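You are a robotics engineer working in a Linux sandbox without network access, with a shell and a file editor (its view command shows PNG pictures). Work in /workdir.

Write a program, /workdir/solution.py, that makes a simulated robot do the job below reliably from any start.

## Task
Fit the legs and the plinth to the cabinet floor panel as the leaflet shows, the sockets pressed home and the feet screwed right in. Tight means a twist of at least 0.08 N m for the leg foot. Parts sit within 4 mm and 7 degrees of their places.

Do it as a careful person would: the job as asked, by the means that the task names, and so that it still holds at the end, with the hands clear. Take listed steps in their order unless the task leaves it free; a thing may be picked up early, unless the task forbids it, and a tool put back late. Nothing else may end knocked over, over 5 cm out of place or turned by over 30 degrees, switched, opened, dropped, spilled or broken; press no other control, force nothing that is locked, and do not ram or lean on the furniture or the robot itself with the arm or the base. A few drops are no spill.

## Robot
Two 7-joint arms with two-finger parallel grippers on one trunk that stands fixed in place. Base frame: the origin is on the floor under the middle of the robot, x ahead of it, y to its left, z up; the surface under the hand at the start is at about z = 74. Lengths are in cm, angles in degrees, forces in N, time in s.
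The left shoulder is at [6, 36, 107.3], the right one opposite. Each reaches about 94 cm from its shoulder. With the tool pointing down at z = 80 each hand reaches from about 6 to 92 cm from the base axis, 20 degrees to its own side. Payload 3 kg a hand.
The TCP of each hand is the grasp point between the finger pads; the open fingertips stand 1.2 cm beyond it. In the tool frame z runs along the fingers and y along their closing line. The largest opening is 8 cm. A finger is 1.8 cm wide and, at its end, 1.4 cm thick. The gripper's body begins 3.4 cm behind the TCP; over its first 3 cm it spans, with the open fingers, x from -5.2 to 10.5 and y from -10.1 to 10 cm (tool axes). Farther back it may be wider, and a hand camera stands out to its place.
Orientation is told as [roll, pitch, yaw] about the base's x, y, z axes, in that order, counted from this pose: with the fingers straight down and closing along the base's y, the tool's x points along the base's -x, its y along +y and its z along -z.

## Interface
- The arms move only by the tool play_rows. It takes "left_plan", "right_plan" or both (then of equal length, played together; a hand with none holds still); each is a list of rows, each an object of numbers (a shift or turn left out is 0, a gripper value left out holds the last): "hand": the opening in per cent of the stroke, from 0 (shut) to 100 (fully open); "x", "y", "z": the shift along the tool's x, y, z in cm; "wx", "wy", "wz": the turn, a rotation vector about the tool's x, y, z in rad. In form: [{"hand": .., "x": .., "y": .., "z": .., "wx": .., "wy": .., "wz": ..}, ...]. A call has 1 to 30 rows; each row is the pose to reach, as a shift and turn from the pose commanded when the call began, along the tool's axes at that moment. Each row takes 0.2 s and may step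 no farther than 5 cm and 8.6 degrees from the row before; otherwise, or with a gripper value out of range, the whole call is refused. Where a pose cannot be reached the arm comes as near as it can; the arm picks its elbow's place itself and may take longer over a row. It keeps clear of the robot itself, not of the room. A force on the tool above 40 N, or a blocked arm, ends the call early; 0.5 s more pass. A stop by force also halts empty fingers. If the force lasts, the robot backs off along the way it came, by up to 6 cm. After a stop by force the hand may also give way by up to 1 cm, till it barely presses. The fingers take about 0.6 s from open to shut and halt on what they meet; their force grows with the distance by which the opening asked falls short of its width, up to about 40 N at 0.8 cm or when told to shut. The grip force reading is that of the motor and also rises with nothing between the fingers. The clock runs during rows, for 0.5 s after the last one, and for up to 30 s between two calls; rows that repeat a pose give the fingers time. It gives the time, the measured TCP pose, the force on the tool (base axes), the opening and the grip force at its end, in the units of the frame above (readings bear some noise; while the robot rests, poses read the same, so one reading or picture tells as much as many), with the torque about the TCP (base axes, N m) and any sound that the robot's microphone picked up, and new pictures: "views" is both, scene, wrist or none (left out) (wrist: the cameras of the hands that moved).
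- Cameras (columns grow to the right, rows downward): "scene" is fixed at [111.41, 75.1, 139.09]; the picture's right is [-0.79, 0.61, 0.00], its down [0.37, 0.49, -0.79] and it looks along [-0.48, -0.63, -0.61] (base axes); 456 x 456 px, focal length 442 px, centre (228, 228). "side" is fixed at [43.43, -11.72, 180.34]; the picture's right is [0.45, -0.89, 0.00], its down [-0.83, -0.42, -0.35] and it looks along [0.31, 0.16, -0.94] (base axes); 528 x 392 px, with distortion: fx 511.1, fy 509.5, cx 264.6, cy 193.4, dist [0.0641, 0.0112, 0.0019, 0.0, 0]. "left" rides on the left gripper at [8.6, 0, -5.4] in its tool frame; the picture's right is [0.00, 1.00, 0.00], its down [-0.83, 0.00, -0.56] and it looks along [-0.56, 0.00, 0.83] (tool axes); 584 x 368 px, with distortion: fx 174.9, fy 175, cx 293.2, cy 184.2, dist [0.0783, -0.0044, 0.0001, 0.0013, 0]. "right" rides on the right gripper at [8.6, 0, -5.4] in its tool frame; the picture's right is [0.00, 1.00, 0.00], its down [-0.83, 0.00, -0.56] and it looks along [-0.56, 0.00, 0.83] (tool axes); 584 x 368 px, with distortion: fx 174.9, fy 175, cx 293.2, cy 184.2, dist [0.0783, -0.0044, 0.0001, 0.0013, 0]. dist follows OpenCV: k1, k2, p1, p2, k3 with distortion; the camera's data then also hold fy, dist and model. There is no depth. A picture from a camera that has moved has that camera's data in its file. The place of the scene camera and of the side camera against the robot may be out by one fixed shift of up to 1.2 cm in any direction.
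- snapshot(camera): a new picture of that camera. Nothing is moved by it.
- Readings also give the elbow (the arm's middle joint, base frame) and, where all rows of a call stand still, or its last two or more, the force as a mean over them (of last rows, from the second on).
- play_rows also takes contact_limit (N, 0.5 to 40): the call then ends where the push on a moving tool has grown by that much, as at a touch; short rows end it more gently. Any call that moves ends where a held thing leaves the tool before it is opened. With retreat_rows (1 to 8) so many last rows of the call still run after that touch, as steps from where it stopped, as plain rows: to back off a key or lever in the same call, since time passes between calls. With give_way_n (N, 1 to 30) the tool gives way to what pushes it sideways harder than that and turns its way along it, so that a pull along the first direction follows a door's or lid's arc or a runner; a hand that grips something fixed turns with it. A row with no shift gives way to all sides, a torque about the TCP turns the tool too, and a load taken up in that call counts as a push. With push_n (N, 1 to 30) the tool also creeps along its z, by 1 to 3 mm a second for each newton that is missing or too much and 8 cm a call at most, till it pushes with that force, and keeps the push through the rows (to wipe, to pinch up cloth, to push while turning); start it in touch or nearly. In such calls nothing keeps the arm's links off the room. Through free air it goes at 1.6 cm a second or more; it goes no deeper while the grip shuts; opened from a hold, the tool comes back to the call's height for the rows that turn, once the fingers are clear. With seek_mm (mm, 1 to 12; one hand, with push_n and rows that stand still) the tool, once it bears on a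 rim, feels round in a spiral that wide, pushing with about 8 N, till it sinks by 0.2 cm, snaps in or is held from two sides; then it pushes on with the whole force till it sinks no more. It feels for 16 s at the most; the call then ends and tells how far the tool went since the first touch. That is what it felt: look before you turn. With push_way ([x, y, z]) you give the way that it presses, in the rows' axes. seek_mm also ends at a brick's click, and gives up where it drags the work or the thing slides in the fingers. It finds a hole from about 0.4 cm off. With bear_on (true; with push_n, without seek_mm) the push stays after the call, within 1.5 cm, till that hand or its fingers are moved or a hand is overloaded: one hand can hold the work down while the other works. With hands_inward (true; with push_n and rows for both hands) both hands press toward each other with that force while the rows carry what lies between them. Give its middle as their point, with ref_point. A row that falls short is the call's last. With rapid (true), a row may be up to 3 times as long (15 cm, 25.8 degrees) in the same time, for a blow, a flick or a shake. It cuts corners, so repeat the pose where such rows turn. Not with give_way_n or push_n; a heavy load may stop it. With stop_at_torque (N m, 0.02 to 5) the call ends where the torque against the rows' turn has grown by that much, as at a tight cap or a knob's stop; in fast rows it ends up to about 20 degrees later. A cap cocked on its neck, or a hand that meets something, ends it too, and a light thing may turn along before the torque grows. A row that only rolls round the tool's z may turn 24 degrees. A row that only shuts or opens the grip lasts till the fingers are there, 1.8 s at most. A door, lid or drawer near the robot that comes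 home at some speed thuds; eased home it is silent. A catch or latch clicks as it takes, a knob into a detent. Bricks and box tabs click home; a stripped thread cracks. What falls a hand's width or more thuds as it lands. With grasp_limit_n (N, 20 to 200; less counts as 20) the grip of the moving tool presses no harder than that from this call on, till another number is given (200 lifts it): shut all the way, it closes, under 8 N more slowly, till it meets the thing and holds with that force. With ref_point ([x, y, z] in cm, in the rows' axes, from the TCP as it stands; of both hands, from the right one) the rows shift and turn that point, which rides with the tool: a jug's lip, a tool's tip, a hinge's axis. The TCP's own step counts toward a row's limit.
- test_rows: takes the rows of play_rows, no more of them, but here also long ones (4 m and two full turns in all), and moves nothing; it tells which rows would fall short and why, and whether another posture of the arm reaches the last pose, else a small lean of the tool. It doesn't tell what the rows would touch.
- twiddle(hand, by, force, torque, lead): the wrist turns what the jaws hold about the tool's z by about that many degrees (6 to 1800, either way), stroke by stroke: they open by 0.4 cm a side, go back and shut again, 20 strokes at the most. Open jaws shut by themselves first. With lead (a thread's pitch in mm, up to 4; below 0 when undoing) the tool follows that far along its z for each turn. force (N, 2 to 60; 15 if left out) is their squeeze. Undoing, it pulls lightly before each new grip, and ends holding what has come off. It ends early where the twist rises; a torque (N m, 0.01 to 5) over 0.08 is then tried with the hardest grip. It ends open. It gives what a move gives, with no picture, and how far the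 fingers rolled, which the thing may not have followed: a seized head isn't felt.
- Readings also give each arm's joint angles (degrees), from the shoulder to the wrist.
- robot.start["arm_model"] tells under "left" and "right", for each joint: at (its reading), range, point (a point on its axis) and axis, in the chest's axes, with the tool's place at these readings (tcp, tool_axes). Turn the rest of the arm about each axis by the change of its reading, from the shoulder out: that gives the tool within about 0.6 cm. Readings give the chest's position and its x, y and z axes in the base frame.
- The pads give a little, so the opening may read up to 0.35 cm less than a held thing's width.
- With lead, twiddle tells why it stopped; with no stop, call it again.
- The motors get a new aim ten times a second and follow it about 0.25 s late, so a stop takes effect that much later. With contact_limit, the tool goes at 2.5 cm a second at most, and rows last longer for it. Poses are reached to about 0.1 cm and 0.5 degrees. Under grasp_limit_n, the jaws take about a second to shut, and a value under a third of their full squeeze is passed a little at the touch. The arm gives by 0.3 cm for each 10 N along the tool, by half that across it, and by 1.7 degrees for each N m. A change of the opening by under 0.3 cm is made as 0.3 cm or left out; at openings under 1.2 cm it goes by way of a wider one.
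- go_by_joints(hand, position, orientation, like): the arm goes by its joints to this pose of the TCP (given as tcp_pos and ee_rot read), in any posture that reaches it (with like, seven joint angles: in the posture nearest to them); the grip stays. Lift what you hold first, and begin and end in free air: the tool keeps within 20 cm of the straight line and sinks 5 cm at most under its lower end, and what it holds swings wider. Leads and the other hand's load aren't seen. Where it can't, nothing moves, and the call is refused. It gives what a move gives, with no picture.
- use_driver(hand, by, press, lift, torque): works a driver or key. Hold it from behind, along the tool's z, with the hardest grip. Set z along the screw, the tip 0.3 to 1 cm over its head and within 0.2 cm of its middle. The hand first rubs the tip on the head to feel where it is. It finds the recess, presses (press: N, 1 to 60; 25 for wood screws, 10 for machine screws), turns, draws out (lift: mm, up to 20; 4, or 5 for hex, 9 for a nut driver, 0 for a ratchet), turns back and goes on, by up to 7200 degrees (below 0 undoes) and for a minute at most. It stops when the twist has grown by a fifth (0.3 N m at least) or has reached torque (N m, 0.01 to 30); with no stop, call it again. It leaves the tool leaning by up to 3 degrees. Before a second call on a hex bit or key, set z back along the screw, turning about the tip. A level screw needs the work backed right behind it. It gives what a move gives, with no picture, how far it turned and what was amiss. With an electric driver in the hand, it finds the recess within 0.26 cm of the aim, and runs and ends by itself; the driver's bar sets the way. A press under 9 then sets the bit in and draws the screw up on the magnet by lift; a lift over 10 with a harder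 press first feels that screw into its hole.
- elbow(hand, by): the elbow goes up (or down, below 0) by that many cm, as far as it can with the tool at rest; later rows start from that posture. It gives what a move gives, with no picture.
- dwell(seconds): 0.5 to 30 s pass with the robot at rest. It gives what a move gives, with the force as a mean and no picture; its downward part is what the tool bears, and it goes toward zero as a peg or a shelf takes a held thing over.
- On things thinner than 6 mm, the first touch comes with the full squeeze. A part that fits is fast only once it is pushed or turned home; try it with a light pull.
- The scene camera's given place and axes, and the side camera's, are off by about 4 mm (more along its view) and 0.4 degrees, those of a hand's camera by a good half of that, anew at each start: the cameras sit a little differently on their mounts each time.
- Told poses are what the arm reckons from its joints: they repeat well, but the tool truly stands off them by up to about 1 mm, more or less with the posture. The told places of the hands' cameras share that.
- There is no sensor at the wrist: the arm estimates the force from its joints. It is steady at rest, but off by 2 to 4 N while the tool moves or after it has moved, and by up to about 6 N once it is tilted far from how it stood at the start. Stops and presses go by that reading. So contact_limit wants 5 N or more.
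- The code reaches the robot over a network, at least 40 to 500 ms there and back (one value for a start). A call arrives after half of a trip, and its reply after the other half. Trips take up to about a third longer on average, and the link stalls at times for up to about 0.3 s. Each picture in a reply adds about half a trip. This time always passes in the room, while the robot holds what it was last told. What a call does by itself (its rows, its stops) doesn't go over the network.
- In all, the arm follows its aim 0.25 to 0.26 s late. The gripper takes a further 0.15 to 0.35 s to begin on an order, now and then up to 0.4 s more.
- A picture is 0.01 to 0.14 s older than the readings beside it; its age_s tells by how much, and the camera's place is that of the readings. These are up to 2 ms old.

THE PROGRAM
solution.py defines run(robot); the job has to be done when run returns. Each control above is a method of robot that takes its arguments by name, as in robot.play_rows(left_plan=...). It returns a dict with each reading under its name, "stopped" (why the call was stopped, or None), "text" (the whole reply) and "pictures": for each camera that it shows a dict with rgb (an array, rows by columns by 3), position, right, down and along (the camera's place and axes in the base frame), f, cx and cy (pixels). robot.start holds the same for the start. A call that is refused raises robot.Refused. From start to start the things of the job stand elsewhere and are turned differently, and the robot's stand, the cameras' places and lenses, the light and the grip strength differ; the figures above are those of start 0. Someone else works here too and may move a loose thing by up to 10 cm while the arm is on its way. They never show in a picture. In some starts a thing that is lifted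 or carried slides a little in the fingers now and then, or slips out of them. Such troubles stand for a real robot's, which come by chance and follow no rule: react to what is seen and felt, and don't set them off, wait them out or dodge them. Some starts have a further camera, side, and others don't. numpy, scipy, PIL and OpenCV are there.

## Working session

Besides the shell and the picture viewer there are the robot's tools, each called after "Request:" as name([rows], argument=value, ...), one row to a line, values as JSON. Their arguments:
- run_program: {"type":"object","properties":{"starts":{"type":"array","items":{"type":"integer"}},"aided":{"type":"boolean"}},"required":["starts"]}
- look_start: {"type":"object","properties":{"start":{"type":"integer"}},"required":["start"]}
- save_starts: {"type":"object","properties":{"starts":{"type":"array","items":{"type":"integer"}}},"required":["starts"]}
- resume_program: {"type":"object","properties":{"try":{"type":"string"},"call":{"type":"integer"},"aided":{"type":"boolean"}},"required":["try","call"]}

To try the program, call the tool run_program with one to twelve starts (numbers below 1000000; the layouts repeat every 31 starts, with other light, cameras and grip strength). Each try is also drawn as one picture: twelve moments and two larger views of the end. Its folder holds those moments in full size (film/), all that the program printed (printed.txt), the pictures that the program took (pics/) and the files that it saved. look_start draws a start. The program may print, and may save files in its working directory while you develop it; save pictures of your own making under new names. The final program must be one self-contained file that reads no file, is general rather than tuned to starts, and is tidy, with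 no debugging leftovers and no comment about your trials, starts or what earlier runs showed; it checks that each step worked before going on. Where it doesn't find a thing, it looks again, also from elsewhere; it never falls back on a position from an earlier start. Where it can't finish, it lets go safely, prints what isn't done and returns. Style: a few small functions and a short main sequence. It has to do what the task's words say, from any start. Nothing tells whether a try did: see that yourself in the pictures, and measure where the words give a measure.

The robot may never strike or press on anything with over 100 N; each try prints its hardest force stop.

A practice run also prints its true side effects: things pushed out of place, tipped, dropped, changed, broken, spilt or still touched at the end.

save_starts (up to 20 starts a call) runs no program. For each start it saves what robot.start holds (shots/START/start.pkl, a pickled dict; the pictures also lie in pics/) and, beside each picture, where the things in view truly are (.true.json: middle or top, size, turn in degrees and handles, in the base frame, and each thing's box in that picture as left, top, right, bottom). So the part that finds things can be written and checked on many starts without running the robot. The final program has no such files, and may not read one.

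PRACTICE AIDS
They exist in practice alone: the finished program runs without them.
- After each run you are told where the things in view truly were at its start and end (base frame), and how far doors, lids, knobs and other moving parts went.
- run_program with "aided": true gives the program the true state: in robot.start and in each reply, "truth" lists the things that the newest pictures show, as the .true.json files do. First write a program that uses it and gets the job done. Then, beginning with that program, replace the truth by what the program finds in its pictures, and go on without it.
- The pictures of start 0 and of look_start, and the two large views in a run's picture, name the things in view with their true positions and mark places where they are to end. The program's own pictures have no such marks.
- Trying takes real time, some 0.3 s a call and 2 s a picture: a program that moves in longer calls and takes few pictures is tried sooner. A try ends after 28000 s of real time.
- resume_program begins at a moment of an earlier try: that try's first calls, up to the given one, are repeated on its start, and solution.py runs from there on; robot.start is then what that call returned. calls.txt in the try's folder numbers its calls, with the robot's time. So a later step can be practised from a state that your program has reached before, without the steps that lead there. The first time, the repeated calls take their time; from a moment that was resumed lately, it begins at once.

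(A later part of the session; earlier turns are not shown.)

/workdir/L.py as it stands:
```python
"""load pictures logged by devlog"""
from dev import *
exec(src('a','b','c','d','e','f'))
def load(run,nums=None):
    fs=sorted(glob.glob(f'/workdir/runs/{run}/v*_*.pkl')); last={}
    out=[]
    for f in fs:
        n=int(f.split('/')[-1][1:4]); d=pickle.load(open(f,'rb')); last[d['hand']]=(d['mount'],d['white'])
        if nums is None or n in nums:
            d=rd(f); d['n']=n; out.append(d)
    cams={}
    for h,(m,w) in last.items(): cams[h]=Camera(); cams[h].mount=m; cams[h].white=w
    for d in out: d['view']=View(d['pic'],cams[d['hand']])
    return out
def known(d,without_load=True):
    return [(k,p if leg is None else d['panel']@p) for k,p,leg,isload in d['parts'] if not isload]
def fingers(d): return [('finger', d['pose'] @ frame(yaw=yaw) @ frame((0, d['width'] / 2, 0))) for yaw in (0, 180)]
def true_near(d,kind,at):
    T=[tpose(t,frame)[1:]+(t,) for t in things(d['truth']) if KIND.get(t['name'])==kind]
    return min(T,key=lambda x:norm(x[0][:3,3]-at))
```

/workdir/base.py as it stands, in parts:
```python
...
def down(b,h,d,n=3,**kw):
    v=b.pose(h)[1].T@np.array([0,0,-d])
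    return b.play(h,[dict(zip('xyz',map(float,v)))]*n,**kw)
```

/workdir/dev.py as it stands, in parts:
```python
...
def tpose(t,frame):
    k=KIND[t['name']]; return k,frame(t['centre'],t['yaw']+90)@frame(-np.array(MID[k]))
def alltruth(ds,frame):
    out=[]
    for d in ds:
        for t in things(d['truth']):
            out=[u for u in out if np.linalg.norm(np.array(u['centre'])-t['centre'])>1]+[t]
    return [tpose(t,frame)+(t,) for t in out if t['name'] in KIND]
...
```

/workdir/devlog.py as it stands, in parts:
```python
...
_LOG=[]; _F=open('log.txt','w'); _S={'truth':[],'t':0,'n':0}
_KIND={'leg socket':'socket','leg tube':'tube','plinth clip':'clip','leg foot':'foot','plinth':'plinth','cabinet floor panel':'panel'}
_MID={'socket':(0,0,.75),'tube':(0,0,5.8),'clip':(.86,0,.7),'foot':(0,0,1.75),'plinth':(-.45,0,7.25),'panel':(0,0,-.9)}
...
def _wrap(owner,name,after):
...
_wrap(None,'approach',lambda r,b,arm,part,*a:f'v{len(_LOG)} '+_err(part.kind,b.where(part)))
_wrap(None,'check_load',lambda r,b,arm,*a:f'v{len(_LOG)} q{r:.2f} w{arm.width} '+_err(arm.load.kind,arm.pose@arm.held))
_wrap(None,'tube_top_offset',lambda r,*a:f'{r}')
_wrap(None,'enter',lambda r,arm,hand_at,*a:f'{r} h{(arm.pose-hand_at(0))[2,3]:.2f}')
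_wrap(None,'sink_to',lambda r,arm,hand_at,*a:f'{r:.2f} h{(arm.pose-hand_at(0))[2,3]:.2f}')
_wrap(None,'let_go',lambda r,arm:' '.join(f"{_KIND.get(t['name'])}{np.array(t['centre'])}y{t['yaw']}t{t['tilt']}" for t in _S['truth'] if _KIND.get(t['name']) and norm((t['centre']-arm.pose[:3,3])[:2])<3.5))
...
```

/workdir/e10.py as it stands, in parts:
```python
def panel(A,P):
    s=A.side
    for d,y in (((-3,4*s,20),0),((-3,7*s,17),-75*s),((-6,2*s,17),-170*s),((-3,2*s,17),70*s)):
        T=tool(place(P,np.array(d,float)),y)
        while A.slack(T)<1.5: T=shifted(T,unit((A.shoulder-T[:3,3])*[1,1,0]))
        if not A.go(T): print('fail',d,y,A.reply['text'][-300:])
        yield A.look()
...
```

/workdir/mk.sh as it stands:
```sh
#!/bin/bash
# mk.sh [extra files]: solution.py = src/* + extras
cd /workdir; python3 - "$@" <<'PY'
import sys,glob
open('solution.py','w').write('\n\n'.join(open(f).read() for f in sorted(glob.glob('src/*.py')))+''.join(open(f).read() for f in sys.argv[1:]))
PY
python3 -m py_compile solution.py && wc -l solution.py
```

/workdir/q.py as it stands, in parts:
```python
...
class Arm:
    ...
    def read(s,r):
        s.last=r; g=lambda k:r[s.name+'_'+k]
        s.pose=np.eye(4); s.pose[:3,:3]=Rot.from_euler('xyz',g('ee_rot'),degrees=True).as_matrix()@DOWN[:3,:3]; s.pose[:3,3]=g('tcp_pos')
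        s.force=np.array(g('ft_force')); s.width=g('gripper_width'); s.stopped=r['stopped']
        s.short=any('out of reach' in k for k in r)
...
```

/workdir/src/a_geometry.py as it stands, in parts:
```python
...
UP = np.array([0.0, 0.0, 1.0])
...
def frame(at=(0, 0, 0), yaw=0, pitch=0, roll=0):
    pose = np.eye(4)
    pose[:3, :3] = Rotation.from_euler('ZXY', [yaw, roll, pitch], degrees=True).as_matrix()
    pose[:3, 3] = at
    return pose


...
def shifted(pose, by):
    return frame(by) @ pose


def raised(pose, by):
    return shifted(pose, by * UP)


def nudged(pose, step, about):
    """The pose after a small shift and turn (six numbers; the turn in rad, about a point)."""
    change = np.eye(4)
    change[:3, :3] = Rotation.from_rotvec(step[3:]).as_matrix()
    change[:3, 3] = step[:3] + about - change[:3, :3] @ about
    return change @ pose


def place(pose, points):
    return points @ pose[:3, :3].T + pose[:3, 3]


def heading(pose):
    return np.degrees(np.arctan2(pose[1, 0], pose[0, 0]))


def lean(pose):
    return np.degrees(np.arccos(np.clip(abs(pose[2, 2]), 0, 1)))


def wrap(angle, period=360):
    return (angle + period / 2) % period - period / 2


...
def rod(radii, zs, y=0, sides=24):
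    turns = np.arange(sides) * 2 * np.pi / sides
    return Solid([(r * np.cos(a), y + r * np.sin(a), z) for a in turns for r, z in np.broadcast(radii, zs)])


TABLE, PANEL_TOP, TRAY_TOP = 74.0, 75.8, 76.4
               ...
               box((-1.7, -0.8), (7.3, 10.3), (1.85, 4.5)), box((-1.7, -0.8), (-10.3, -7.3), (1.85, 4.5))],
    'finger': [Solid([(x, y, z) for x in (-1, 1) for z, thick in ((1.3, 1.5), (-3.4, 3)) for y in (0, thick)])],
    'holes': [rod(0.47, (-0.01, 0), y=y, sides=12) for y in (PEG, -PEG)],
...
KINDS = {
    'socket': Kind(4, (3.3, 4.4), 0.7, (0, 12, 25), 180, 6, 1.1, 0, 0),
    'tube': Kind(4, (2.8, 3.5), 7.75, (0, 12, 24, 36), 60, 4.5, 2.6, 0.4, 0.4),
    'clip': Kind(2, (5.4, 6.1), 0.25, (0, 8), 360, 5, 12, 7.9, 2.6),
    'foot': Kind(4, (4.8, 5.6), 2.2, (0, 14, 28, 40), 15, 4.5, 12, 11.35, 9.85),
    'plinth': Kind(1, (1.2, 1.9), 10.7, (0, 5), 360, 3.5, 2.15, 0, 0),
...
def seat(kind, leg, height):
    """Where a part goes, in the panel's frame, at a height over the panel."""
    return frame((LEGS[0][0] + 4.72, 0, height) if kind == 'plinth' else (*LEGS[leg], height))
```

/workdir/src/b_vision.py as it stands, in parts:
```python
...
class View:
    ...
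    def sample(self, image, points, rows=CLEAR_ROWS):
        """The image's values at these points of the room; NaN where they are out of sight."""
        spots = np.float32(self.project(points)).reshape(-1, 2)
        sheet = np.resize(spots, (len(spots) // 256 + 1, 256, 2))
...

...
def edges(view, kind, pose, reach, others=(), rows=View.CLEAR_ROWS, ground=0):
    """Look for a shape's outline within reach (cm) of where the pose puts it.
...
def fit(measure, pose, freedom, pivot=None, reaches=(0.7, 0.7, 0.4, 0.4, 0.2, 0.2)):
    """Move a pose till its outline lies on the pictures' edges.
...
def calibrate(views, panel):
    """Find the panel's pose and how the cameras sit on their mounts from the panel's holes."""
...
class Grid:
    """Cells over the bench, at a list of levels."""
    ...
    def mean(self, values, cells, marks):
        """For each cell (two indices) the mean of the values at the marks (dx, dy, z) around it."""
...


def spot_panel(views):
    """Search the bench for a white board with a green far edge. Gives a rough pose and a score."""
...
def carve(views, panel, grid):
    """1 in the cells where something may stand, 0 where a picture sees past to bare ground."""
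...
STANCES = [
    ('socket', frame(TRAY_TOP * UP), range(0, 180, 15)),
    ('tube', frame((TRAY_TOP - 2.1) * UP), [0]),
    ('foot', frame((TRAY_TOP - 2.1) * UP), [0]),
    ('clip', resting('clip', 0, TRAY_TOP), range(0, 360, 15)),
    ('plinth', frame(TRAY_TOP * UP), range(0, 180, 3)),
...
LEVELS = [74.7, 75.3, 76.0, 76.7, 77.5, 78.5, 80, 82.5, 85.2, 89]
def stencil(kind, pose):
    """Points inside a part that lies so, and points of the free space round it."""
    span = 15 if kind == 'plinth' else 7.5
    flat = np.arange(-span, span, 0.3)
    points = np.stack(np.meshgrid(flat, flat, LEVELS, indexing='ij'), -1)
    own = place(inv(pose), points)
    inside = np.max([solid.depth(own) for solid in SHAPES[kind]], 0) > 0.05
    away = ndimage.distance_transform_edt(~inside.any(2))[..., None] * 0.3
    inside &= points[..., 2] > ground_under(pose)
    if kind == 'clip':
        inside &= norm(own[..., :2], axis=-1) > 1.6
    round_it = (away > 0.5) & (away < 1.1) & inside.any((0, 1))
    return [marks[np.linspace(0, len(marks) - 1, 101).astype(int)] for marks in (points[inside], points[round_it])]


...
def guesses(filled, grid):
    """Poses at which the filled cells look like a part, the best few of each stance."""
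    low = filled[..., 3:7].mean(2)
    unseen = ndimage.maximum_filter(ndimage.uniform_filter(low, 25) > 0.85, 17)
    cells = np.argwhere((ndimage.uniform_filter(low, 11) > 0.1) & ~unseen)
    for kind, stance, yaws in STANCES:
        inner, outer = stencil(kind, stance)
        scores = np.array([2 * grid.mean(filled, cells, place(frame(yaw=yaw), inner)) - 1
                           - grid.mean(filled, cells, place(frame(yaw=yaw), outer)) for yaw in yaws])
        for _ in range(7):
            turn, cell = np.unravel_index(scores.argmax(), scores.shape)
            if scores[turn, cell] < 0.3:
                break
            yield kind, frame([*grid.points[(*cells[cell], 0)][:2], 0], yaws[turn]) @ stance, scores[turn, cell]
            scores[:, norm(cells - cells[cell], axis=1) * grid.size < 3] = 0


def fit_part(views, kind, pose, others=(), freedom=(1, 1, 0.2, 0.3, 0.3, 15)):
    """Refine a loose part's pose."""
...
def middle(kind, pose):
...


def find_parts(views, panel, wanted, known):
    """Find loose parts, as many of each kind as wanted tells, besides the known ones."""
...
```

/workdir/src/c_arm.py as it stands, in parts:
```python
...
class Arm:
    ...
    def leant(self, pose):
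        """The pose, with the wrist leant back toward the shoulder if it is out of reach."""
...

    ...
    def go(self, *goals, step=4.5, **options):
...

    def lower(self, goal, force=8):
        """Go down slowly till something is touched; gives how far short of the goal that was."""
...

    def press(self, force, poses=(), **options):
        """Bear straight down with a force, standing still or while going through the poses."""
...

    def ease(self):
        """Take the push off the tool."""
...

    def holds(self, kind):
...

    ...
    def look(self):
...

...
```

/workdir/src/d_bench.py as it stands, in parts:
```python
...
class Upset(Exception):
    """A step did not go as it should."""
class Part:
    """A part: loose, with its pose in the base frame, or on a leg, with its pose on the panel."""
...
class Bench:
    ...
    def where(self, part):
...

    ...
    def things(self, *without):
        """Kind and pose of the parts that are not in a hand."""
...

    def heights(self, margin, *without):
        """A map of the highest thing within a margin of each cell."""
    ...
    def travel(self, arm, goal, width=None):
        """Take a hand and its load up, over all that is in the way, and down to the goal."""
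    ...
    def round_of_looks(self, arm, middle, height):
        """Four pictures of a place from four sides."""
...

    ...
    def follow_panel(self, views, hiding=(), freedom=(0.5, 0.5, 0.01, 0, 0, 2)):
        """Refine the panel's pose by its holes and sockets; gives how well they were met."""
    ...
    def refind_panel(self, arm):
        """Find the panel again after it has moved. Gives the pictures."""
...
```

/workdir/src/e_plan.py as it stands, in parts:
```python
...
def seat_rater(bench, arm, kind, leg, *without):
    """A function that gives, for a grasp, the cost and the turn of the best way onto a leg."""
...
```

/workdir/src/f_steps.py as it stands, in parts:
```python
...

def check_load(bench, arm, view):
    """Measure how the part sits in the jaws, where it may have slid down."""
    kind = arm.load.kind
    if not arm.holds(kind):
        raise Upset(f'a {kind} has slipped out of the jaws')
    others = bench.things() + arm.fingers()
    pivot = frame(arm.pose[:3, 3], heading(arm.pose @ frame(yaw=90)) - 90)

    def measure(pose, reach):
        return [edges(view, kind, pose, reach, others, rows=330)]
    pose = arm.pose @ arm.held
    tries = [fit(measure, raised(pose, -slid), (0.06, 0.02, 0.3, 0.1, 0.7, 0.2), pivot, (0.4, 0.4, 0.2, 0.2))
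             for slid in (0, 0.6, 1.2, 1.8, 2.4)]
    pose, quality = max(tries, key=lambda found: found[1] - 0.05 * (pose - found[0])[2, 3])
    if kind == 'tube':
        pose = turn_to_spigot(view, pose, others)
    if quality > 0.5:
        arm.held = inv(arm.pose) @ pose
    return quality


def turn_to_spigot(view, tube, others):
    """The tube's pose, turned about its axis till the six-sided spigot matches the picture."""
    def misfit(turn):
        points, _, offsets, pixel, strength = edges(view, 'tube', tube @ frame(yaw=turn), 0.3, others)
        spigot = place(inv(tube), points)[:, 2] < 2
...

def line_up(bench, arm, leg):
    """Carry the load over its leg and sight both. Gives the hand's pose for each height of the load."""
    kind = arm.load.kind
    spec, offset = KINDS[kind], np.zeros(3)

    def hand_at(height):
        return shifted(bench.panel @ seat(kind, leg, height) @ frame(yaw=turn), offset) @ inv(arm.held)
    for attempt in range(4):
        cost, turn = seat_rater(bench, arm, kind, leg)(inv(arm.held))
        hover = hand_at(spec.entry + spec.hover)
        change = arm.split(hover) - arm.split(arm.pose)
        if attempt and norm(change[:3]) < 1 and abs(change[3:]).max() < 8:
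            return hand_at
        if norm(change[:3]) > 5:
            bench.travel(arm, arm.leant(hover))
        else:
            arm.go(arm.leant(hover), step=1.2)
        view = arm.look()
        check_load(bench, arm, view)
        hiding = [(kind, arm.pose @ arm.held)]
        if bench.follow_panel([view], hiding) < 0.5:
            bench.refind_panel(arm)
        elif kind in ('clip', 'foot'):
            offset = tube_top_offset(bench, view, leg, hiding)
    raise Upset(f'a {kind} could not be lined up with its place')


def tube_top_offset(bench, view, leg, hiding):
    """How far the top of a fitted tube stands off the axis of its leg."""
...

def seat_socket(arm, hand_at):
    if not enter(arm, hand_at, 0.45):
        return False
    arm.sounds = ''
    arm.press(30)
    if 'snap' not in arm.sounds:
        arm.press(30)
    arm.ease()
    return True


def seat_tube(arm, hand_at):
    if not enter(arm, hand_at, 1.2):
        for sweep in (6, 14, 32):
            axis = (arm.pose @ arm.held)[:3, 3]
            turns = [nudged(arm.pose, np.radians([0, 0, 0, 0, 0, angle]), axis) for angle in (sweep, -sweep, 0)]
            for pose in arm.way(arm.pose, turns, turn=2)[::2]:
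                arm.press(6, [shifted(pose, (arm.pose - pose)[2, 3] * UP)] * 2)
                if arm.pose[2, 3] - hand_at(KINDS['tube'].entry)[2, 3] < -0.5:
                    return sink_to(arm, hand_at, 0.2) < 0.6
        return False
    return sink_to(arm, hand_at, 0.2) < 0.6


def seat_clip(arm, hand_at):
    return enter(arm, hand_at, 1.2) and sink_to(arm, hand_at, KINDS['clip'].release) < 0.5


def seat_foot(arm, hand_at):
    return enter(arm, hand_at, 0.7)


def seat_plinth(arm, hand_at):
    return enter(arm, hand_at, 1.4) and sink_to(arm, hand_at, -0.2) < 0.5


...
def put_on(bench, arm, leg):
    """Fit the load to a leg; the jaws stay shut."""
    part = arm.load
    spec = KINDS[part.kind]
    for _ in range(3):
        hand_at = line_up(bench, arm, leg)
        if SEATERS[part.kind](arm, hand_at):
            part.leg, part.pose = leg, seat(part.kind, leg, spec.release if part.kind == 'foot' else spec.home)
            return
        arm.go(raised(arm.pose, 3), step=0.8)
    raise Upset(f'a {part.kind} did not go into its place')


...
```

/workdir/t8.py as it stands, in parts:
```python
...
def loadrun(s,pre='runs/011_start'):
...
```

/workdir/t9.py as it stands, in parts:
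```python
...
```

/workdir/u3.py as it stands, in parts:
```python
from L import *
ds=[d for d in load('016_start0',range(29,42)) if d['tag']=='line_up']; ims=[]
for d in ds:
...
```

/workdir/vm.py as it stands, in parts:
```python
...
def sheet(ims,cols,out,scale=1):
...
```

```bash
cd /workdir && cat > u4.py <<'E'
from L import *
from t8 import loadrun
import t8
def est(v,T,others):
    def m(p,r):
        E=edges(v,'tube',p,r,others); sel=place(inv(p),E[0])[:,2]<3.5
        return [[e[sel] for e in E]]
    out=[]
    for turn,slid in itertools.product(range(0,60,12),(0,.7,1.4,2.1)):
        p,q=fit(m,raised(T,-slid)@frame(yaw=turn),(.1,.1,.3,0,0,8),reaches=(.3,.3,.2,.2))
        pts,n,o,px,st=m(p,.2)[0]
        out.append((np.sum(st*np.exp(-(o/px/.5)**2))/max(len(o),25),q,p))
    return max(out,key=lambda x:x[0]),max(out,key=lambda x:x[1])
def test(v,T,others):
    (sc,q,p),(_,q2,p2)=est(v,shifted(T,np.random.randn(3)*(.05,.05,0)+UP*np.random.rand()*2)@frame(yaw=np.random.rand()*60),others)
    return f'{wrap(heading(p)-heading(T),60):.0f},{(p-T)[2,3]:.1f}({sc:.2f})|{wrap(heading(p2)-heading(T),60):.0f},{(p2-T)[2,3]:.1f}'
for s in (1,4,6,11,15,25):
    ds,cams=loadrun(s); P,sc=t8.spot_panel([d['view'] for d in ds if d['tag']=='tray'][::3]); t8.calibrate([d['view'] for d in ds[:14]],P); r=[]
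    for d in ds:
        if d['tag'] not in('carried','slip'): continue
        c=[x for x in things(d['truth']) if x['name']=='leg tube' and x['centre'][2]>83.5]
        if c: r.append(test(d['view'],tpose(c[0],frame)[1],[]))
    print(s,*r)
r=[]
for d in load('016_start0',range(29,42)):
    if d['tag']=='line_up': t0=time.time(); r.append(test(d['view'],true_near(d,'tube',(d['pose']@d['held'])[:3,3])[0],known(d)))
print(*r,time.time()-t0)
E
python3 u4.py
```

```text
1 -0,0.1(0.56)|-0,0.1 0,0.4(0.59)|0,0.4 -1,-0.1(0.52)|-1,0.4 3,0.1(0.65)|3,0.1
4 -1,0.2(0.66)|-1,0.2 1,0.3(0.61)|1,0.3
6 -0,0.4(0.72)|-0,0.4 0,-0.0(0.48)|0,-0.0 10,0.2(0.25)|10,0.2 -1,0.1(0.57)|6,0.2
11 3,0.3(0.65)|3,0.3 -2,0.1(0.50)|-2,0.1 2,0.2(0.55)|2,0.2 -2,0.1(0.63)|-2,0.1
15 3,0.3(0.54)|3,0.3 -1,0.2(0.71)|-1,0.2 2,-0.2(0.55)|2,-0.2 1,0.3(0.59)|11,0.4
25 -0,0.1(0.76)|-0,0.1 -3,-0.1(0.61)|-3,-0.1 -3,0.3(0.66)|-3,0.3 -2,-0.1(0.67)|-2,-0.1
9,-0.2(0.62)|9,-0.2 8,-0.4(0.59)|-1,-0.4 -2,0.3(0.67)|-2,0.3 -4,-0.1(0.46)|8,-0.1 0,0.4(0.45)|-21,0.3 23,-0.1(0.27)|23,-0.1 -1,0.1(0.74)|-1,0.1 23,-0.6(0.36)|-5,0.1 1,-0.2(0.41)|14,-0.1 -2,0.5(0.52)|-2,0.5 0.34351372718811035
```

```bash
cd /workdir && cat > ed.py <<'E'
import re
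def sub(p,a,b):
    s=open(p).read(); assert s.count(a)==1,(p,s.count(a),a); open(p,'w').write(s.replace(a,b))
def fn(p,name,new):
    """replace a whole function or method"""
    s=open(p).read(); m=re.search(rf'^( *)def {name}\(.*?(?=\n+^\1(?:def |@|class |[A-Za-z#])|\n+^(?:def |class |[A-Z#])|\n*\Z)',s,re.S|re.M); assert m,name
    if not new: s=s[:m.start()]+s[m.end():].lstrip('\n')
    else: s=s[:m.start()]+new.strip('\n')+s[m.end():]
    open(p,'w').write(s)
g,v,c,b,e,f=[f'/workdir/src/{n}.py' for n in('a_geometry','b_vision','c_arm','d_bench','e_plan','f_steps')]; d='/workdir/devlog.py'
E
python3 - <<'E'
from ed import *
sub(g,"    'finger': [","    'spigot': [rod(1.48, (0.05, 2.15), sides=6)],\n    'finger': [")
fn(f,'turn_to_spigot','')
fn(f,'check_load','''
def check_load(bench, arm, view):
    """Measure how the part sits in the jaws, where it may have slid down."""
    kind = arm.load.kind
    if not arm.holds(kind):
        raise Upset(f'a {kind} has slipped out of the jaws')
    others = bench.things() + arm.fingers()
    pivot = frame(arm.pose[:3, 3], heading(arm.pose @ frame(yaw=90)) - 90)
    before = arm.pose @ arm.held

    def best(shape, pose, turns, freedom, pivot):
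        def measure(at, reach):
            return [edges(view, shape, at, reach, others + [(kind, at)], rows=330)]
        tries = [fit(measure, raised(pose, -slid) @ frame(yaw=turn), freedom, pivot, (0.4, 0.3, 0.2, 0.2))
                 for slid in (0, 0.6, 1.2, 1.8, 2.4) for turn in turns]
        return max(tries, key=lambda found: found[1] - 0.05 * (before - found[0])[2, 3])
    pose, quality = best(kind, before, [0], (0.06, 0.02, 0.3, 0.1, 0.7, 0.2), pivot)
    if kind == 'tube':
        pose = raised(pose, (before - pose)[2, 3])
        end = best('spigot', pose, range(0, 60, 12), (0.1, 0.1, 0.3, 0, 0, 8), None)[0]
        pose = raised(pose, (end - pose)[2, 3]) @ frame(yaw=heading(end) - heading(pose))
    if quality > 0.5:
        arm.held = inv(arm.pose) @ pose
    return quality
''')
fn(f,'line_up','''
def line_up(bench, arm, leg):
    """Carry the load over its leg and sight both. Gives the hand's pose for each height of the load."""
    kind = arm.load.kind
    spec, offset = KINDS[kind], np.zeros(3)

    def hand_at(height):
        turn = seat_rater(bench, arm, kind, leg)(inv(arm.held))[1]
        return shifted(bench.panel @ seat(kind, leg, height) @ frame(yaw=turn), offset) @ inv(arm.held)
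    for _ in range(3):
        before = bench.panel
        hover = hand_at(spec.entry + spec.hover)
        if kind == 'tube':  # so that the spigot does not show against the dark socket
            hover = shifted(hover, hover[:3, 0] * (-4, -4, 0))
        bench.travel(arm, arm.leant(hover))
        view = arm.look()
        check_load(bench, arm, view)
        hiding = [(kind, arm.pose @ arm.held)]
        if bench.follow_panel([view], hiding) < 0.5:
            bench.refind_panel(arm)
        elif norm(bench.panel - before) < 1:
            offset = tube_top_offset(bench, view, leg, hiding) if kind in ('clip', 'foot') else offset
            return hand_at(0)
    raise Upset(f'a {kind} could not be lined up with its place')
''')
sub(f,"Gives the hand's pose for each height of the load.","Gives the hand's pose with the load at height 0.")
fn(f,'enter','''
def sink(arm, origin, height):
    """Go straight down till the load is at a height or bears; gives the height reached."""
    arm.lower(raised(arm.pose, height - (arm.pose - origin)[2, 3]))
    return (arm.pose - origin)[2, 3]


def feel_way(arm, origin):
    """Feel round for the opening with the load on its rim; gives the height reached."""
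    arm.press(8, seek_mm=4)
    return (arm.pose - origin)[2, 3]
''')
fn(f,'sink_to','')
fn(f,'seat_socket','''
def seat_socket(arm, origin):
    arm.sounds = ''
    if sink(arm, origin, 0.7) > 1.8:
        return False
    arm.press(30)
    if 'snap' not in arm.sounds and (arm.pose - origin)[2, 3] > 0.6:
        arm.ease()
        feel_way(arm, origin)
    if 'snap' not in arm.sounds:
        arm.press(30)
    arm.ease()
    return 'snap' in arm.sounds or (arm.pose - origin)[2, 3] < 0.6
''')
fn(f,'seat_tube','''
def seat_tube(arm, origin):
    def turned(angle):
        return nudged(arm.pose, np.radians([0, 0, 0, 0, 0, angle]), (arm.pose @ arm.held)[:3, 3])
    for sweep in (9, -18, 40, -40, -22):
        if sink(arm, origin, 0.2) < 1.4:
            break
        arm.press(6, [turned(angle) for angle in np.linspace(0, sweep, int(abs(sweep) / 1.5) + 1)], stop_at_torque=0.15)
        if arm.reply['stopped']:
            arm.go(turned(-2 * np.sign(sweep)))
    arm.press(12)
    return (arm.pose - origin)[2, 3] < 1.2
''')
fn(f,'seat_clip','''
def seat_clip(arm, origin):
    if sink(arm, origin, 10.5) > 11.3:
        feel_way(arm, origin)
    return sink(arm, origin, KINDS['clip'].release) < 9
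''')
fn(f,'seat_foot','''
def seat_foot(arm, origin):
    return sink(arm, origin, 11.1) < 11.7 or feel_way(arm, origin) < 11.7
''')
fn(f,'seat_plinth','''
def seat_plinth(arm, origin):
    if sink(arm, origin, -0.2) > 1:
        feel_way(arm, origin)
    return sink(arm, origin, -0.2) < 0.5
''')
sub(f,"""        hand_at = line_up(bench, arm, leg)
        if SEATERS[part.kind](arm, hand_at):""","""        origin = line_up(bench, arm, leg)
        arm.go(arm.leant(raised(origin, spec.entry + 3)), step=1.2)
        arm.lower(raised(origin, spec.entry + 0.6))
        if SEATERS[part.kind](arm, origin):""")
sub(f,"        arm.go(raised(arm.pose, 3), step=0.8)\n    raise","        arm.ease()\n        arm.go(raised(origin, spec.entry + 3), step=0.8)\n    raise")
# survey
sub(v,"    if kind == 'clip':\n        inside &=","    if kind == 'plinth':  # lower down it may mirror the tray\n        inside &= points[..., 2] > 81\n    if kind == 'clip':\n        inside &=")
sub(v,"cells = np.argwhere((ndimage.uniform_filter(low, 11) > 0.1) & ~unseen)","cells = np.argwhere((ndimage.uniform_filter(np.maximum(low, filled[..., 7]), 11) > 0.1) & ~unseen)")
fn(b,'survey','''
    def missing(self):
        return {kind: KINDS[kind].count - sum(part.kind == kind for part in self.parts) for kind in KINDS}

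    def survey(self, views):
        """Look over the bench on both sides of the panel and list the loose parts afresh."""
        self.parts = [part for part in self.parts if part.leg is not None or part in [arm.load for arm in self.arms]]
        for x, aside, height in ((72, 32, 105), (68, 24, 108), (76, 40, 104)):
            if not any(self.missing().values()):
                break
            for arm in self.arms:
                views = views + self.round_of_looks(arm, (x, self.panel[1, 3] + aside * arm.side), height)
            self.parts += [Part(*found) for found in find_parts(views, self.panel, self.missing(), self.things())]
            self.map_ground(views)
            views = []

    def map_ground(self, views):
        """Map the table, the trays on it, and the slope of whatever stands behind them."""
        blue = np.array([view.sample(view.blue / (view.light + 0.4), self.MAP.points[..., 0, :]) for view in views])
        trays = ndimage.binary_opening((blue < -0.2).any(0) & ~(blue > 0.13).any(0), np.ones((5, 5)))
        behind = (carve(views, self.panel, self.MAP)[..., 0] > 0) & (self.MAP.points[..., 0, 0] > 80)
        slope = 1.8 * self.MAP.size * ndimage.binary_opening(behind, np.ones((15, 45))).cumsum(0)
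        self.ground = np.float32(np.where(trays | (slope > 0), TRAY_TOP + slope, TABLE))
''')
sub(d,"_wrap(None,'enter',lambda r,arm,hand_at,*a:f'{r} h{(arm.pose-hand_at(0))[2,3]:.2f}')\n_wrap(None,'sink_to',lambda r,arm,hand_at,*a:f'{r:.2f} h{(arm.pose-hand_at(0))[2,3]:.2f}')","_wrap(None,'sink',lambda r,*a:f'h{r:.2f}')\n_wrap(None,'feel_way',lambda r,*a:f'h{r:.2f}')")
sub(d,"[:60]","[:45]")
E
cat > u5.py <<'E'
from L import *
class B(Bench):
    def __init__(s): s.arms=[]; s.parts=[]
ims=[]
for run in sys.argv[1:]:
    ds=load(run,range(1,19)); b=B(); b.panel=ds[-1]['panel']; V=[d['view'] for d in ds[:17]]; t0=time.time()
    found=find_parts(V,b.panel,b.missing(),[]); b.parts=[Part(*x) for x in found]; t1=time.time(); b.map_ground(V)
    print(run,len(found),[k for k,p in found if k=='plinth'],t1-t0,time.time()-t1)
    ims.append(np.uint8(np.clip((b.heights(0)-73)*10,0,255))[::-1,::-1])
sheet(ims,2,'o.png')
E
python3 u5.py 016_start8 014_start8 016_start0; python3 t9.py 0 4 6 8 17 25 | grep -E "==|plinth|X"
```

```text
016_start8 14 [] 10.596483707427979 0.3139925003051758
014_start8 13 [] 9.541801452636719 0.32517409324645996
016_start0 15 ['plinth'] 10.38401198387146 0.28830790519714355
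== 0 15 11.5
plinth [0.80 [-0.06  0.05  0.  ] y0 l0]
== 4 15 11.3
plinth [0.84 [-0.01 -0.13  0.02] y-0 l0]
== 6 15 12.2
plinth [0.80 [-0.06  0.13 -0.04] y-0 l0]
== 8 15 10.3
plinth [0.77 [-0.11 -0.09  0.02] y-0 l0]
== 17 15 10.0
plinth [0.78 [-0.08 -0.02  0.01] y-0 l0]
== 25 14 10.3
```

View /workdir/o.png

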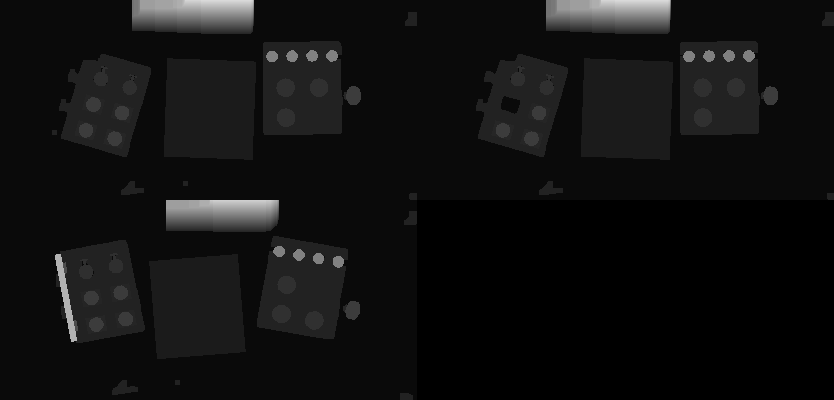

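```bash
cd /workdir && cat > u1.py <<'E'
from L import *
import t8
def go(V,P,TT):
    grid=Grid(.3,LEVELS); F=carve(V,P,grid); T=[p for k,p,t in TT if k=='plinth'][0]; print('true',T[:3,3],heading(T))
    inner,outer=stencil('plinth',STANCES[4][1]); cell=np.round((T[:2,3]-Grid.LOW)/.3).astype(int)[None]
    print('at truth',grid.mean(F,cell,place(frame(yaw=heading(T)),inner)),grid.mean(F,cell,place(frame(yaw=heading(T)),outer)))
    for kind,pose,sc in guesses(F,grid):
        if kind=='plinth':
            near=sorted(V,key=lambda v:norm(v.eye-pose[:3,3]))[:7]; p,q=fit_part(near,kind,pose)
            print(pose[:3,3],round(heading(pose)),round(sc,2),p[:3,3],round(heading(p)),round(q,2))
    print('from truth',fit_part(sorted(V,key=lambda v:norm(v.eye-T[:3,3]))[:7],'plinth',T)[1])
    return [np.uint8(F[::-1,::-1,k]*255)[:,:200] for k in (3,5,6,7,8,9)]
ims=[]
for r in ('016_start8','014_start8'):
    ds=load(r,range(1,19)); ims+=go([d['view'] for d in ds[:17]],ds[-1]['panel'],alltruth(ds,frame))
ds,cams=t8.loadrun(25,'runs/012_start'); ds=ds[:16]; V=[d['view'] for d in ds]; P,sc=t8.spot_panel(V); P,q=t8.calibrate(V,P); ims+=go(V,P,alltruth(ds,frame))
sheet(ims,6,'o.png')
E
python3 u1.py
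```

```text
true [74.12 48.83 76.35] 74.0
at truth [0.75] [0.42]
[80.1 66.8 76.4] 90 0.31 [79.8  66.73 76.37] -90 0.33
from truth 0.8152701
true [74.12 48.83 76.35] 74.0
at truth [0.75] [0.4]
[80.7 66.8 76.4] 90 0.3 [81.12 66.7  76.42] -90 0.34
from truth 0.8230421
true [69.18 57.45 76.35] 92.0
at truth [0.93] [0.83]
from truth 0.77211374
```

View /workdir/o.png

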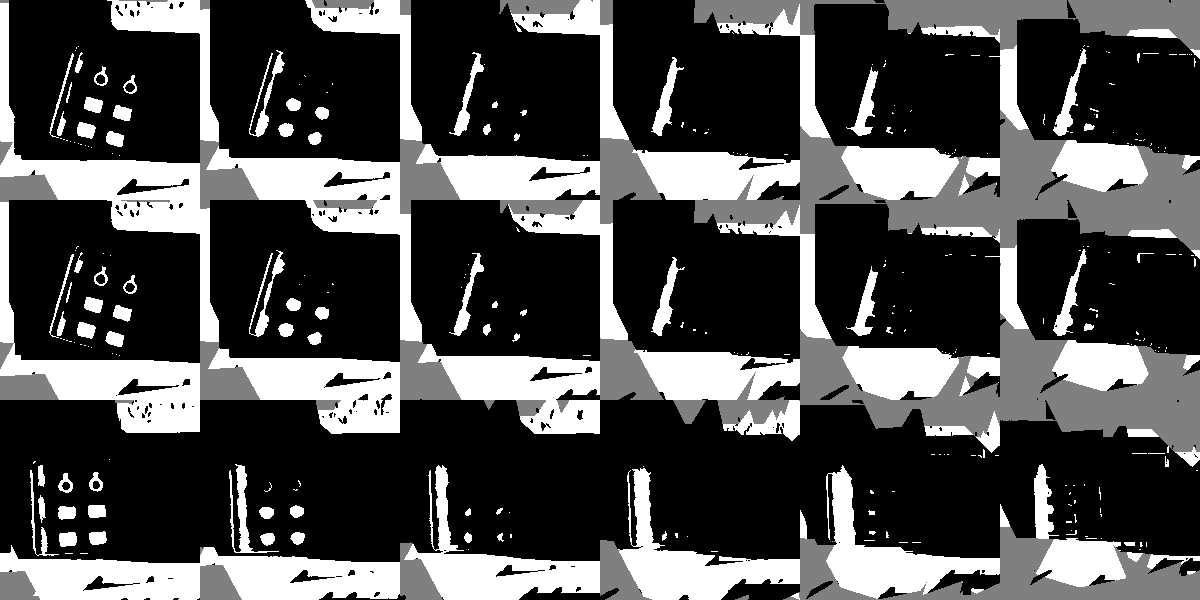

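```bash
cd /workdir && python3 - <<'E'
from ed import *
sub(v,"    span = 15 if kind == 'plinth' else 7.5\n","    span, gap = (17, 2.2) if kind == 'plinth' else (7.5, 0.5)\n")
sub(v,"inside &= points[..., 2] > 81","inside &= points[..., 2] > 78")
sub(v,"(away > 0.5) & (away < 1.1)","(away > gap) & (away < gap + 0.6)")
sub(v,"scores[turn, cell] < 0.3","scores[turn, cell] < 0.2")
E
python3 u1.py; python3 u5.py 016_start8 014_start8 016_start0; python3 t9.py 0 4 6 8 17 25 | grep -E "==|plinth|X"
```

```text
true [74.12 48.83 76.35] 74.0
at truth [0.72] [0.06]
[73.8 49.1 76.4] 75 0.68 [74.01 48.69 76.35] 74 0.82
[70.8 50.  76.4] 75 0.57 [71.25 49.56 76.34] -106 0.39
[80.4 68.  76.4] 93 0.51 [80.5  68.09 76.39] -90 0.25
[74.1 67.4 76.4] 93 0.5 [74.3  67.44 76.3 ] -85 0.2
[83.4 68.  76.4] 90 0.47 [83.66 68.1  76.39] -90 0.26
[77.4 68.  76.4] 90 0.45 [78.01 68.08 76.43] -90 0.22
[86.4 68.3 76.4] 96 0.35 [86.31 67.73 76.28] -85 0.2
from truth 0.8152701
true [74.12 48.83 76.35] 74.0
at truth [0.72] [0.07]
[73.2 49.4 76.4] 75 0.65 [74.   48.72 76.36] 74 0.82
[80.4 68.  76.4] 93 0.51 [80.36 68.1  76.41] -90 0.23
[74.7 67.4 76.4] 93 0.5 [75.16 67.53 76.31] -85 0.19
[83.4 68.  76.4] 90 0.48 [83.08 68.11 76.38] -90 0.26
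[69.9 50.3 76.4] 75 0.43 [70.55 49.77 76.35] -106 0.4
[77.4 68.9 76.4] 90 0.35 [77.97 68.3  76.48] -90 0.12
[86.4 68.3 76.4] 96 0.35 [86.26 67.87 76.3 ] -85 0.17
from truth 0.8230421
true [69.18 57.45 76.35] 92.0
at truth [0.92] [0.33]
[68.1 56.6 76.4] 93 0.67 [68.73 57.12 76.76] -88 0.57
[65.1 56.6 76.4] 96 0.59 [65.34 56.64 76.62] -83 0.31
[71.7 56.9 76.4] 93 0.52 [70.75 57.21 76.73] -88 0.4
[62.1 56.3 76.4] 96 0.42 [62.19 56.71 76.5 ] -85 0.28
[74.7 56.9 76.4] 93 0.4 [74.56 57.2  76.97] -88 0.32
[55.8 55.7 76.4] 96 0.36 [56.41 56.18 76.57] -83 0.21
[58.8 55.1 76.4] 105 0.35 [58.71 55.3  76.24] -76 0.22
from truth 0.77211374
016_start8 15 ['plinth'] 12.272368669509888 0.30090761184692383
014_start8 14 ['plinth'] 9.652135372161865 0.2774229049682617
016_start0 15 ['plinth'] 10.023974895477295 0.2998073101043701
== 0 15 11.1
plinth [0.79 [-0.06  0.05  0.  ] y0 l0]
== 4 15 10.6
plinth [0.85 [-0.01 -0.13  0.02] y-0 l0]
== 6 15 11.2
plinth [0.80 [-0.07  0.13 -0.06] y-0 l0]
== 8 15 10.9
plinth [0.77 [-0.11 -0.09  0.02] y-0 l0]
== 17 14 10.9
== 25 15 10.7
plinth [0.80 [ 0.08 -0.02 -0.01] y0 l0]
```

```bash
cd /workdir && cat > u1.py <<'E'
from L import *
import t8
def go(V,P,TT,K):
    grid=Grid(.3,LEVELS); F=carve(V,P,grid)
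    for k,T,t in TT:
        if k==K: print('true',T[:3,3],heading(T),'from truth',fit_part(sorted(V,key=lambda v:norm(v.eye-T[:3,3]))[:7],K,T)[1])
    for kind,pose,sc in guesses(F,grid):
        if kind==K:
            near=sorted(V,key=lambda v:norm(v.eye-pose[:3,3]))[:7]; p,q=fit_part(near,kind,pose)
            print(pose[:3,3],round(heading(pose)),round(sc,2),p[:3,3],round(heading(p)),round(q,2))
    return [np.uint8(F[::-1,::-1,k]*255)[:,:200] for k in (3,5,6,7,8,9)]
ims=[]
ds=load('014_start8',range(1,19)); ims+=go([d['view'] for d in ds[:17]],ds[-1]['panel'],alltruth(ds,frame),'socket')
ds,cams=t8.loadrun(17,'runs/012_start'); ds=ds[:16]; V=[d['view'] for d in ds]; P,sc=t8.spot_panel(V); P,q=t8.calibrate(V,P); ims+=go(V,P,alltruth(ds,frame),'plinth')
sheet(ims,6,'o.png')
E
python3 u1.py
```

```text
true [62.9  44.3  76.35] -15.999999999999996 from truth 0.813541
true [60.4  35.6  76.35] -15.999999999999996 from truth 0.99236643
true [70.6  42.   76.35] -15.999999999999996 from truth 0.8372808
true [68.   33.4  76.35] -15.999999999999996 from truth 0.9919355
[62.7 44.3 76.4] 150 0.82 [62.76 44.18 76.41] 163 0.8
[70.5 41.9 76.4] 15 0.76 [70.5  41.92 76.34] 13 0.33
[67.8 32.9 76.4] 150 0.74 [67.93 33.32 76.38] 163 0.99
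[60.3 35.  76.4] 150 0.7 [60.25 35.56 76.4 ] 164 1.0
[ 75.6 -25.9  76.4] 165 0.69 [ 75.58 -25.9   76.4 ] 166 0.44
[ 75.6 -15.7  76.4] 0 0.68 [ 75.57 -15.93  76.4 ] 0 0.45
[ 66.6 -15.7  76.4] 150 0.62 [ 66.42 -15.77  76.4 ] 149 0.48
true [73.44 46.75 76.35] 98.00000000000001 from truth 0.7773505
[71.4 46.7 76.4] 99 0.81 [72.79 46.68 76.37] -82 0.42
[74.7 47.3 76.4] 99 0.74 [74.46 46.91 76.4 ] -82 0.47
[80.4 69.2 76.4] 90 0.62 [80.45 69.12 76.46] -90 0.2
[75.9 69.2 76.4] 90 0.61 [75.95 69.16 76.42] -90 0.3
[83.4 69.2 76.4] 90 0.55 [83.06 69.17 76.37] -90 0.23
[72.3 69.2 76.4] 90 0.55 [72.46 69.19 76.39] -90 0.24
[69.  68.6 76.4] 93 0.47 [68.77 68.65 76.52] -86 0.2
```

```bash
cd /workdir && python3 - <<'E'
from ed import *
fn(v,'find_parts','''
def best_fit(views, kind, pose, others):
    """Fit a part in the nearest pictures, starting from a guess and, if that is poor, from beside it."""
    views = sorted(views, key=lambda view: norm(view.eye - pose[:3, 3]))[:7]
    best = fit_part(views, kind, pose, others)
    for way in (1, -1):
        if 0.25 < best[1] < 0.7 and (kind in ('socket', 'clip', 'plinth') or lean(pose) > 10):
            change = frame((0, 1.5 * way, 0)) @ frame() if kind == 'plinth' else frame(yaw=25 * way)
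            about = frame(middle(kind, pose), heading(pose))
            best = max(best, fit_part(views, kind, about @ change @ inv(about) @ pose, others), key=lambda found: found[1])
    return best


def find_parts(views, panel, wanted, known):
    """Find loose parts, as many of each kind as wanted tells, besides the known ones."""
    grid = Grid(0.3, LEVELS)
    tried = [(kind, *best_fit(views, kind, pose, known), score)
             for kind, pose, score in guesses(carve(views, panel, grid), grid) if wanted[kind]]
    found = []
    for kind, pose, quality, score in sorted(tried, key=lambda guess: -guess[2] - guess[3] / 2):
        apart = all(norm((middle(kind, pose) - middle(*other))[:2]) > 3 for other in known + found)
        if apart and quality > 0.5 and sum(other == kind for other, _ in found) < wanted[kind]:
            found.append((kind, pose))
    return [(kind, best_fit(views, kind, pose, known + found[:i] + found[i + 1:])[0])
            for i, (kind, pose) in enumerate(found)]
''')
sub(v," @ frame() if kind"," if kind")
E
python3 u5.py 016_start8 014_start8 016_start0; python3 t9.py 0 4 6 8 17 25 | grep -E "==|plinth|X"; ./mk.sh devlog.py
```

```text
016_start8 15 ['plinth'] 12.815393209457397 0.32567572593688965
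014_start8 15 ['plinth'] 11.765981197357178 0.25574803352355957
016_start0 15 ['plinth'] 12.804283142089844 0.30489540100097656
== 0 15 13.3
plinth [0.79 [-0.06  0.05  0.  ] y0 l0]
== 4 15 11.7
plinth [0.85 [-0.01 -0.13  0.02] y-0 l0]
== 6 15 13.5
plinth [0.80 [-0.07  0.13 -0.06] y-0 l0]
== 8 15 11.9
plinth [0.77 [-0.11 -0.09  0.02] y-0 l0]
== 17 15 12.4
plinth [0.77 [-0.08 -0.02  0.01] y-0 l0]
== 25 15 12.8
plinth [0.79 [ 0.08 -0.02 -0.02] y0 l0]
1131 solution.py
```

Request:
run_program(starts=[0,8], aided=true)

```text
start 0: the program ran to its end; ended at 1290 s after 389 calls; force stops 0; side effects: none; picture: runs/018_start0/film.png
truly, at the start (base frame, cm): cabinet floor panel middle [69.9, 10.8, 74.9], turned -86.0 degrees; leg tube middle [86.5, -13.9, 80.2], turned -100.0 degrees; leg tube middle [85.4, -19.8, 80.2], turned -100.0 degrees; leg tube middle [84.3, -25.7, 80.2], turned -100.0 degrees; leg tube middle [83.2, -31.6, 80.2], turned -100.0 degrees; plinth clip middle [81.3, 44.1, 77.1], turned -80.0 degrees; plinth clip middle [82.9, 35.3, 77.1], turned -80.0 degrees; plinth middle [72.7, 49.7, 83.6], turned 10.0 degrees; leg socket middle [64.7, 41.1, 77.1], turned -80.0 degrees; leg foot middle [67.5, -14.5, 76.1], turned -100.0 degrees; leg socket middle [66.3, 32.2, 77.1], turned -80.0 degrees; leg foot middle [68.9, -35.0, 75.8], turned -85.0 degrees; leg socket middle [72.5, 42.5, 77.1], turned -80.0 degrees; leg foot middle [76.4, -16.1, 76.1], turned -100.0 degrees; leg socket middle [74.2, 33.7, 77.1], turned -80.0 degrees; leg foot middle [65.7, -24.3, 76.1], turned -123.0 degrees
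truly, at the end (base frame, cm): cabinet floor panel middle [68.8, 10.8, 74.9], turned -87.0 degrees; leg tube middle [59.8, 1.5, 82.0], turned -89.0 degrees; leg tube middle [58.7, 19.1, 82.0], turned -89.0 degrees; leg tube middle [75.8, 20.0, 82.0], turned -87.0 degrees; leg tube middle [76.8, 2.5, 82.0], turned -89.0 degrees; plinth clip middle [76.6, 20.1, 79.1], turned -86.0 degrees; plinth clip middle [77.7, 2.5, 79.1], turned -86.0 degrees; plinth middle [80.6, 11.4, 83.0], turned -86.0 degrees; leg socket middle [75.8, 20.0, 76.6], turned 93.0 degrees; leg foot middle [75.7, 20.0, 87.4], turned -66.0 degrees; leg socket middle [59.7, 1.5, 76.6], turned -87.0 degrees; leg foot middle [59.8, 1.5, 87.4], turned -137.0 degrees; leg socket middle [76.8, 2.5, 76.6], turned 93.0 degrees; leg foot middle [76.8, 2.5, 87.4], turned -82.0 degrees; leg socket middle [58.7, 19.1, 76.6], turned -87.0 degrees; leg foot middle [58.7, 19.0, 87.4], turned -92.0 degrees
CRASH Refused('row 13 steps farther than a row can; nothing moved')

start 8: the program ran to its end; ended at 1072 s after 357 calls; force stops 0; side effects: none; picture: runs/018_start8/film.png
truly, at the start (base frame, cm): cabinet floor panel middle [69.2, 7.0, 74.9], turned -92.0 degrees; leg tube middle [85.0, -11.7, 80.2], turned -90.0 degrees; leg tube middle [85.1, -17.7, 80.2], turned -90.0 degrees; leg tube middle [85.1, -23.7, 80.2], turned -90.0 degrees; leg tube middle [85.2, -29.7, 80.2], turned -90.0 degrees; plinth clip middle [79.1, 39.5, 77.1], turned -106.0 degrees; plinth clip middle [76.5, 30.9, 77.1], turned -106.0 degrees; plinth middle [74.0, 48.4, 83.6], turned -16.0 degrees; leg socket middle [62.9, 44.3, 77.1], turned -106.0 degrees; leg foot middle [66.6, -15.8, 76.1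], turned -90.0 degrees; leg socket middle [60.4, 35.6, 77.1], turned -106.0 degrees; leg foot middle [73.2, -35.2, 75.8], turned -140.0 degrees; leg socket middle [70.6, 42.0, 77.1], turned -106.0 degrees; leg foot middle [75.6, -15.8, 76.1], turned -90.0 degrees; leg socket middle [68.0, 33.4, 77.1], turned -106.0 degrees; leg foot middle [75.6, -25.8, 76.1], turned -90.0 degrees
truly, at the end (base frame, cm): cabinet floor panel middle [67.7, 7.1, 74.9], turned -92.0 degrees; leg tube middle [57.7, -1.4, 82.0], turned -94.0 degrees; leg tube middle [58.3, 16.1, 82.2], turned -94.0 degrees; leg tube middle [74.9, -2.0, 82.0], turned -93.0 degrees; leg tube middle [75.4, 15.6, 82.0], turned -92.0 degrees; plinth clip middle [76.2, 15.6, 79.1], turned -92.0 degrees; plinth clip middle [75.7, -2.0, 79.1], turned -92.0 degrees; plinth middle [79.4, 6.6, 83.0], turned -92.0 degrees; leg socket middle [75.5, 15.6, 76.6], turned 88.0 degrees; leg foot middle [75.4, 15.6, 87.4], turned -60.0 degrees; leg socket middle [57.7, -1.4, 76.6], turned -92.0 degrees; leg foot middle [57.7, -1.4, 87.4], turned 172.0 degrees; leg socket middle [74.9, -2.0, 76.5], turned 88.0 degrees; leg foot middle [74.9, -2.0, 87.4], turned -77.0 degrees; leg socket middle [58.3, 16.2, 76.7], turned -92.0 degrees; leg foot middle [58.3, 16.1, 87.5], turned -62.0 degrees
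CRASH Refused('row 14 steps farther than a row can; nothing moved')
```

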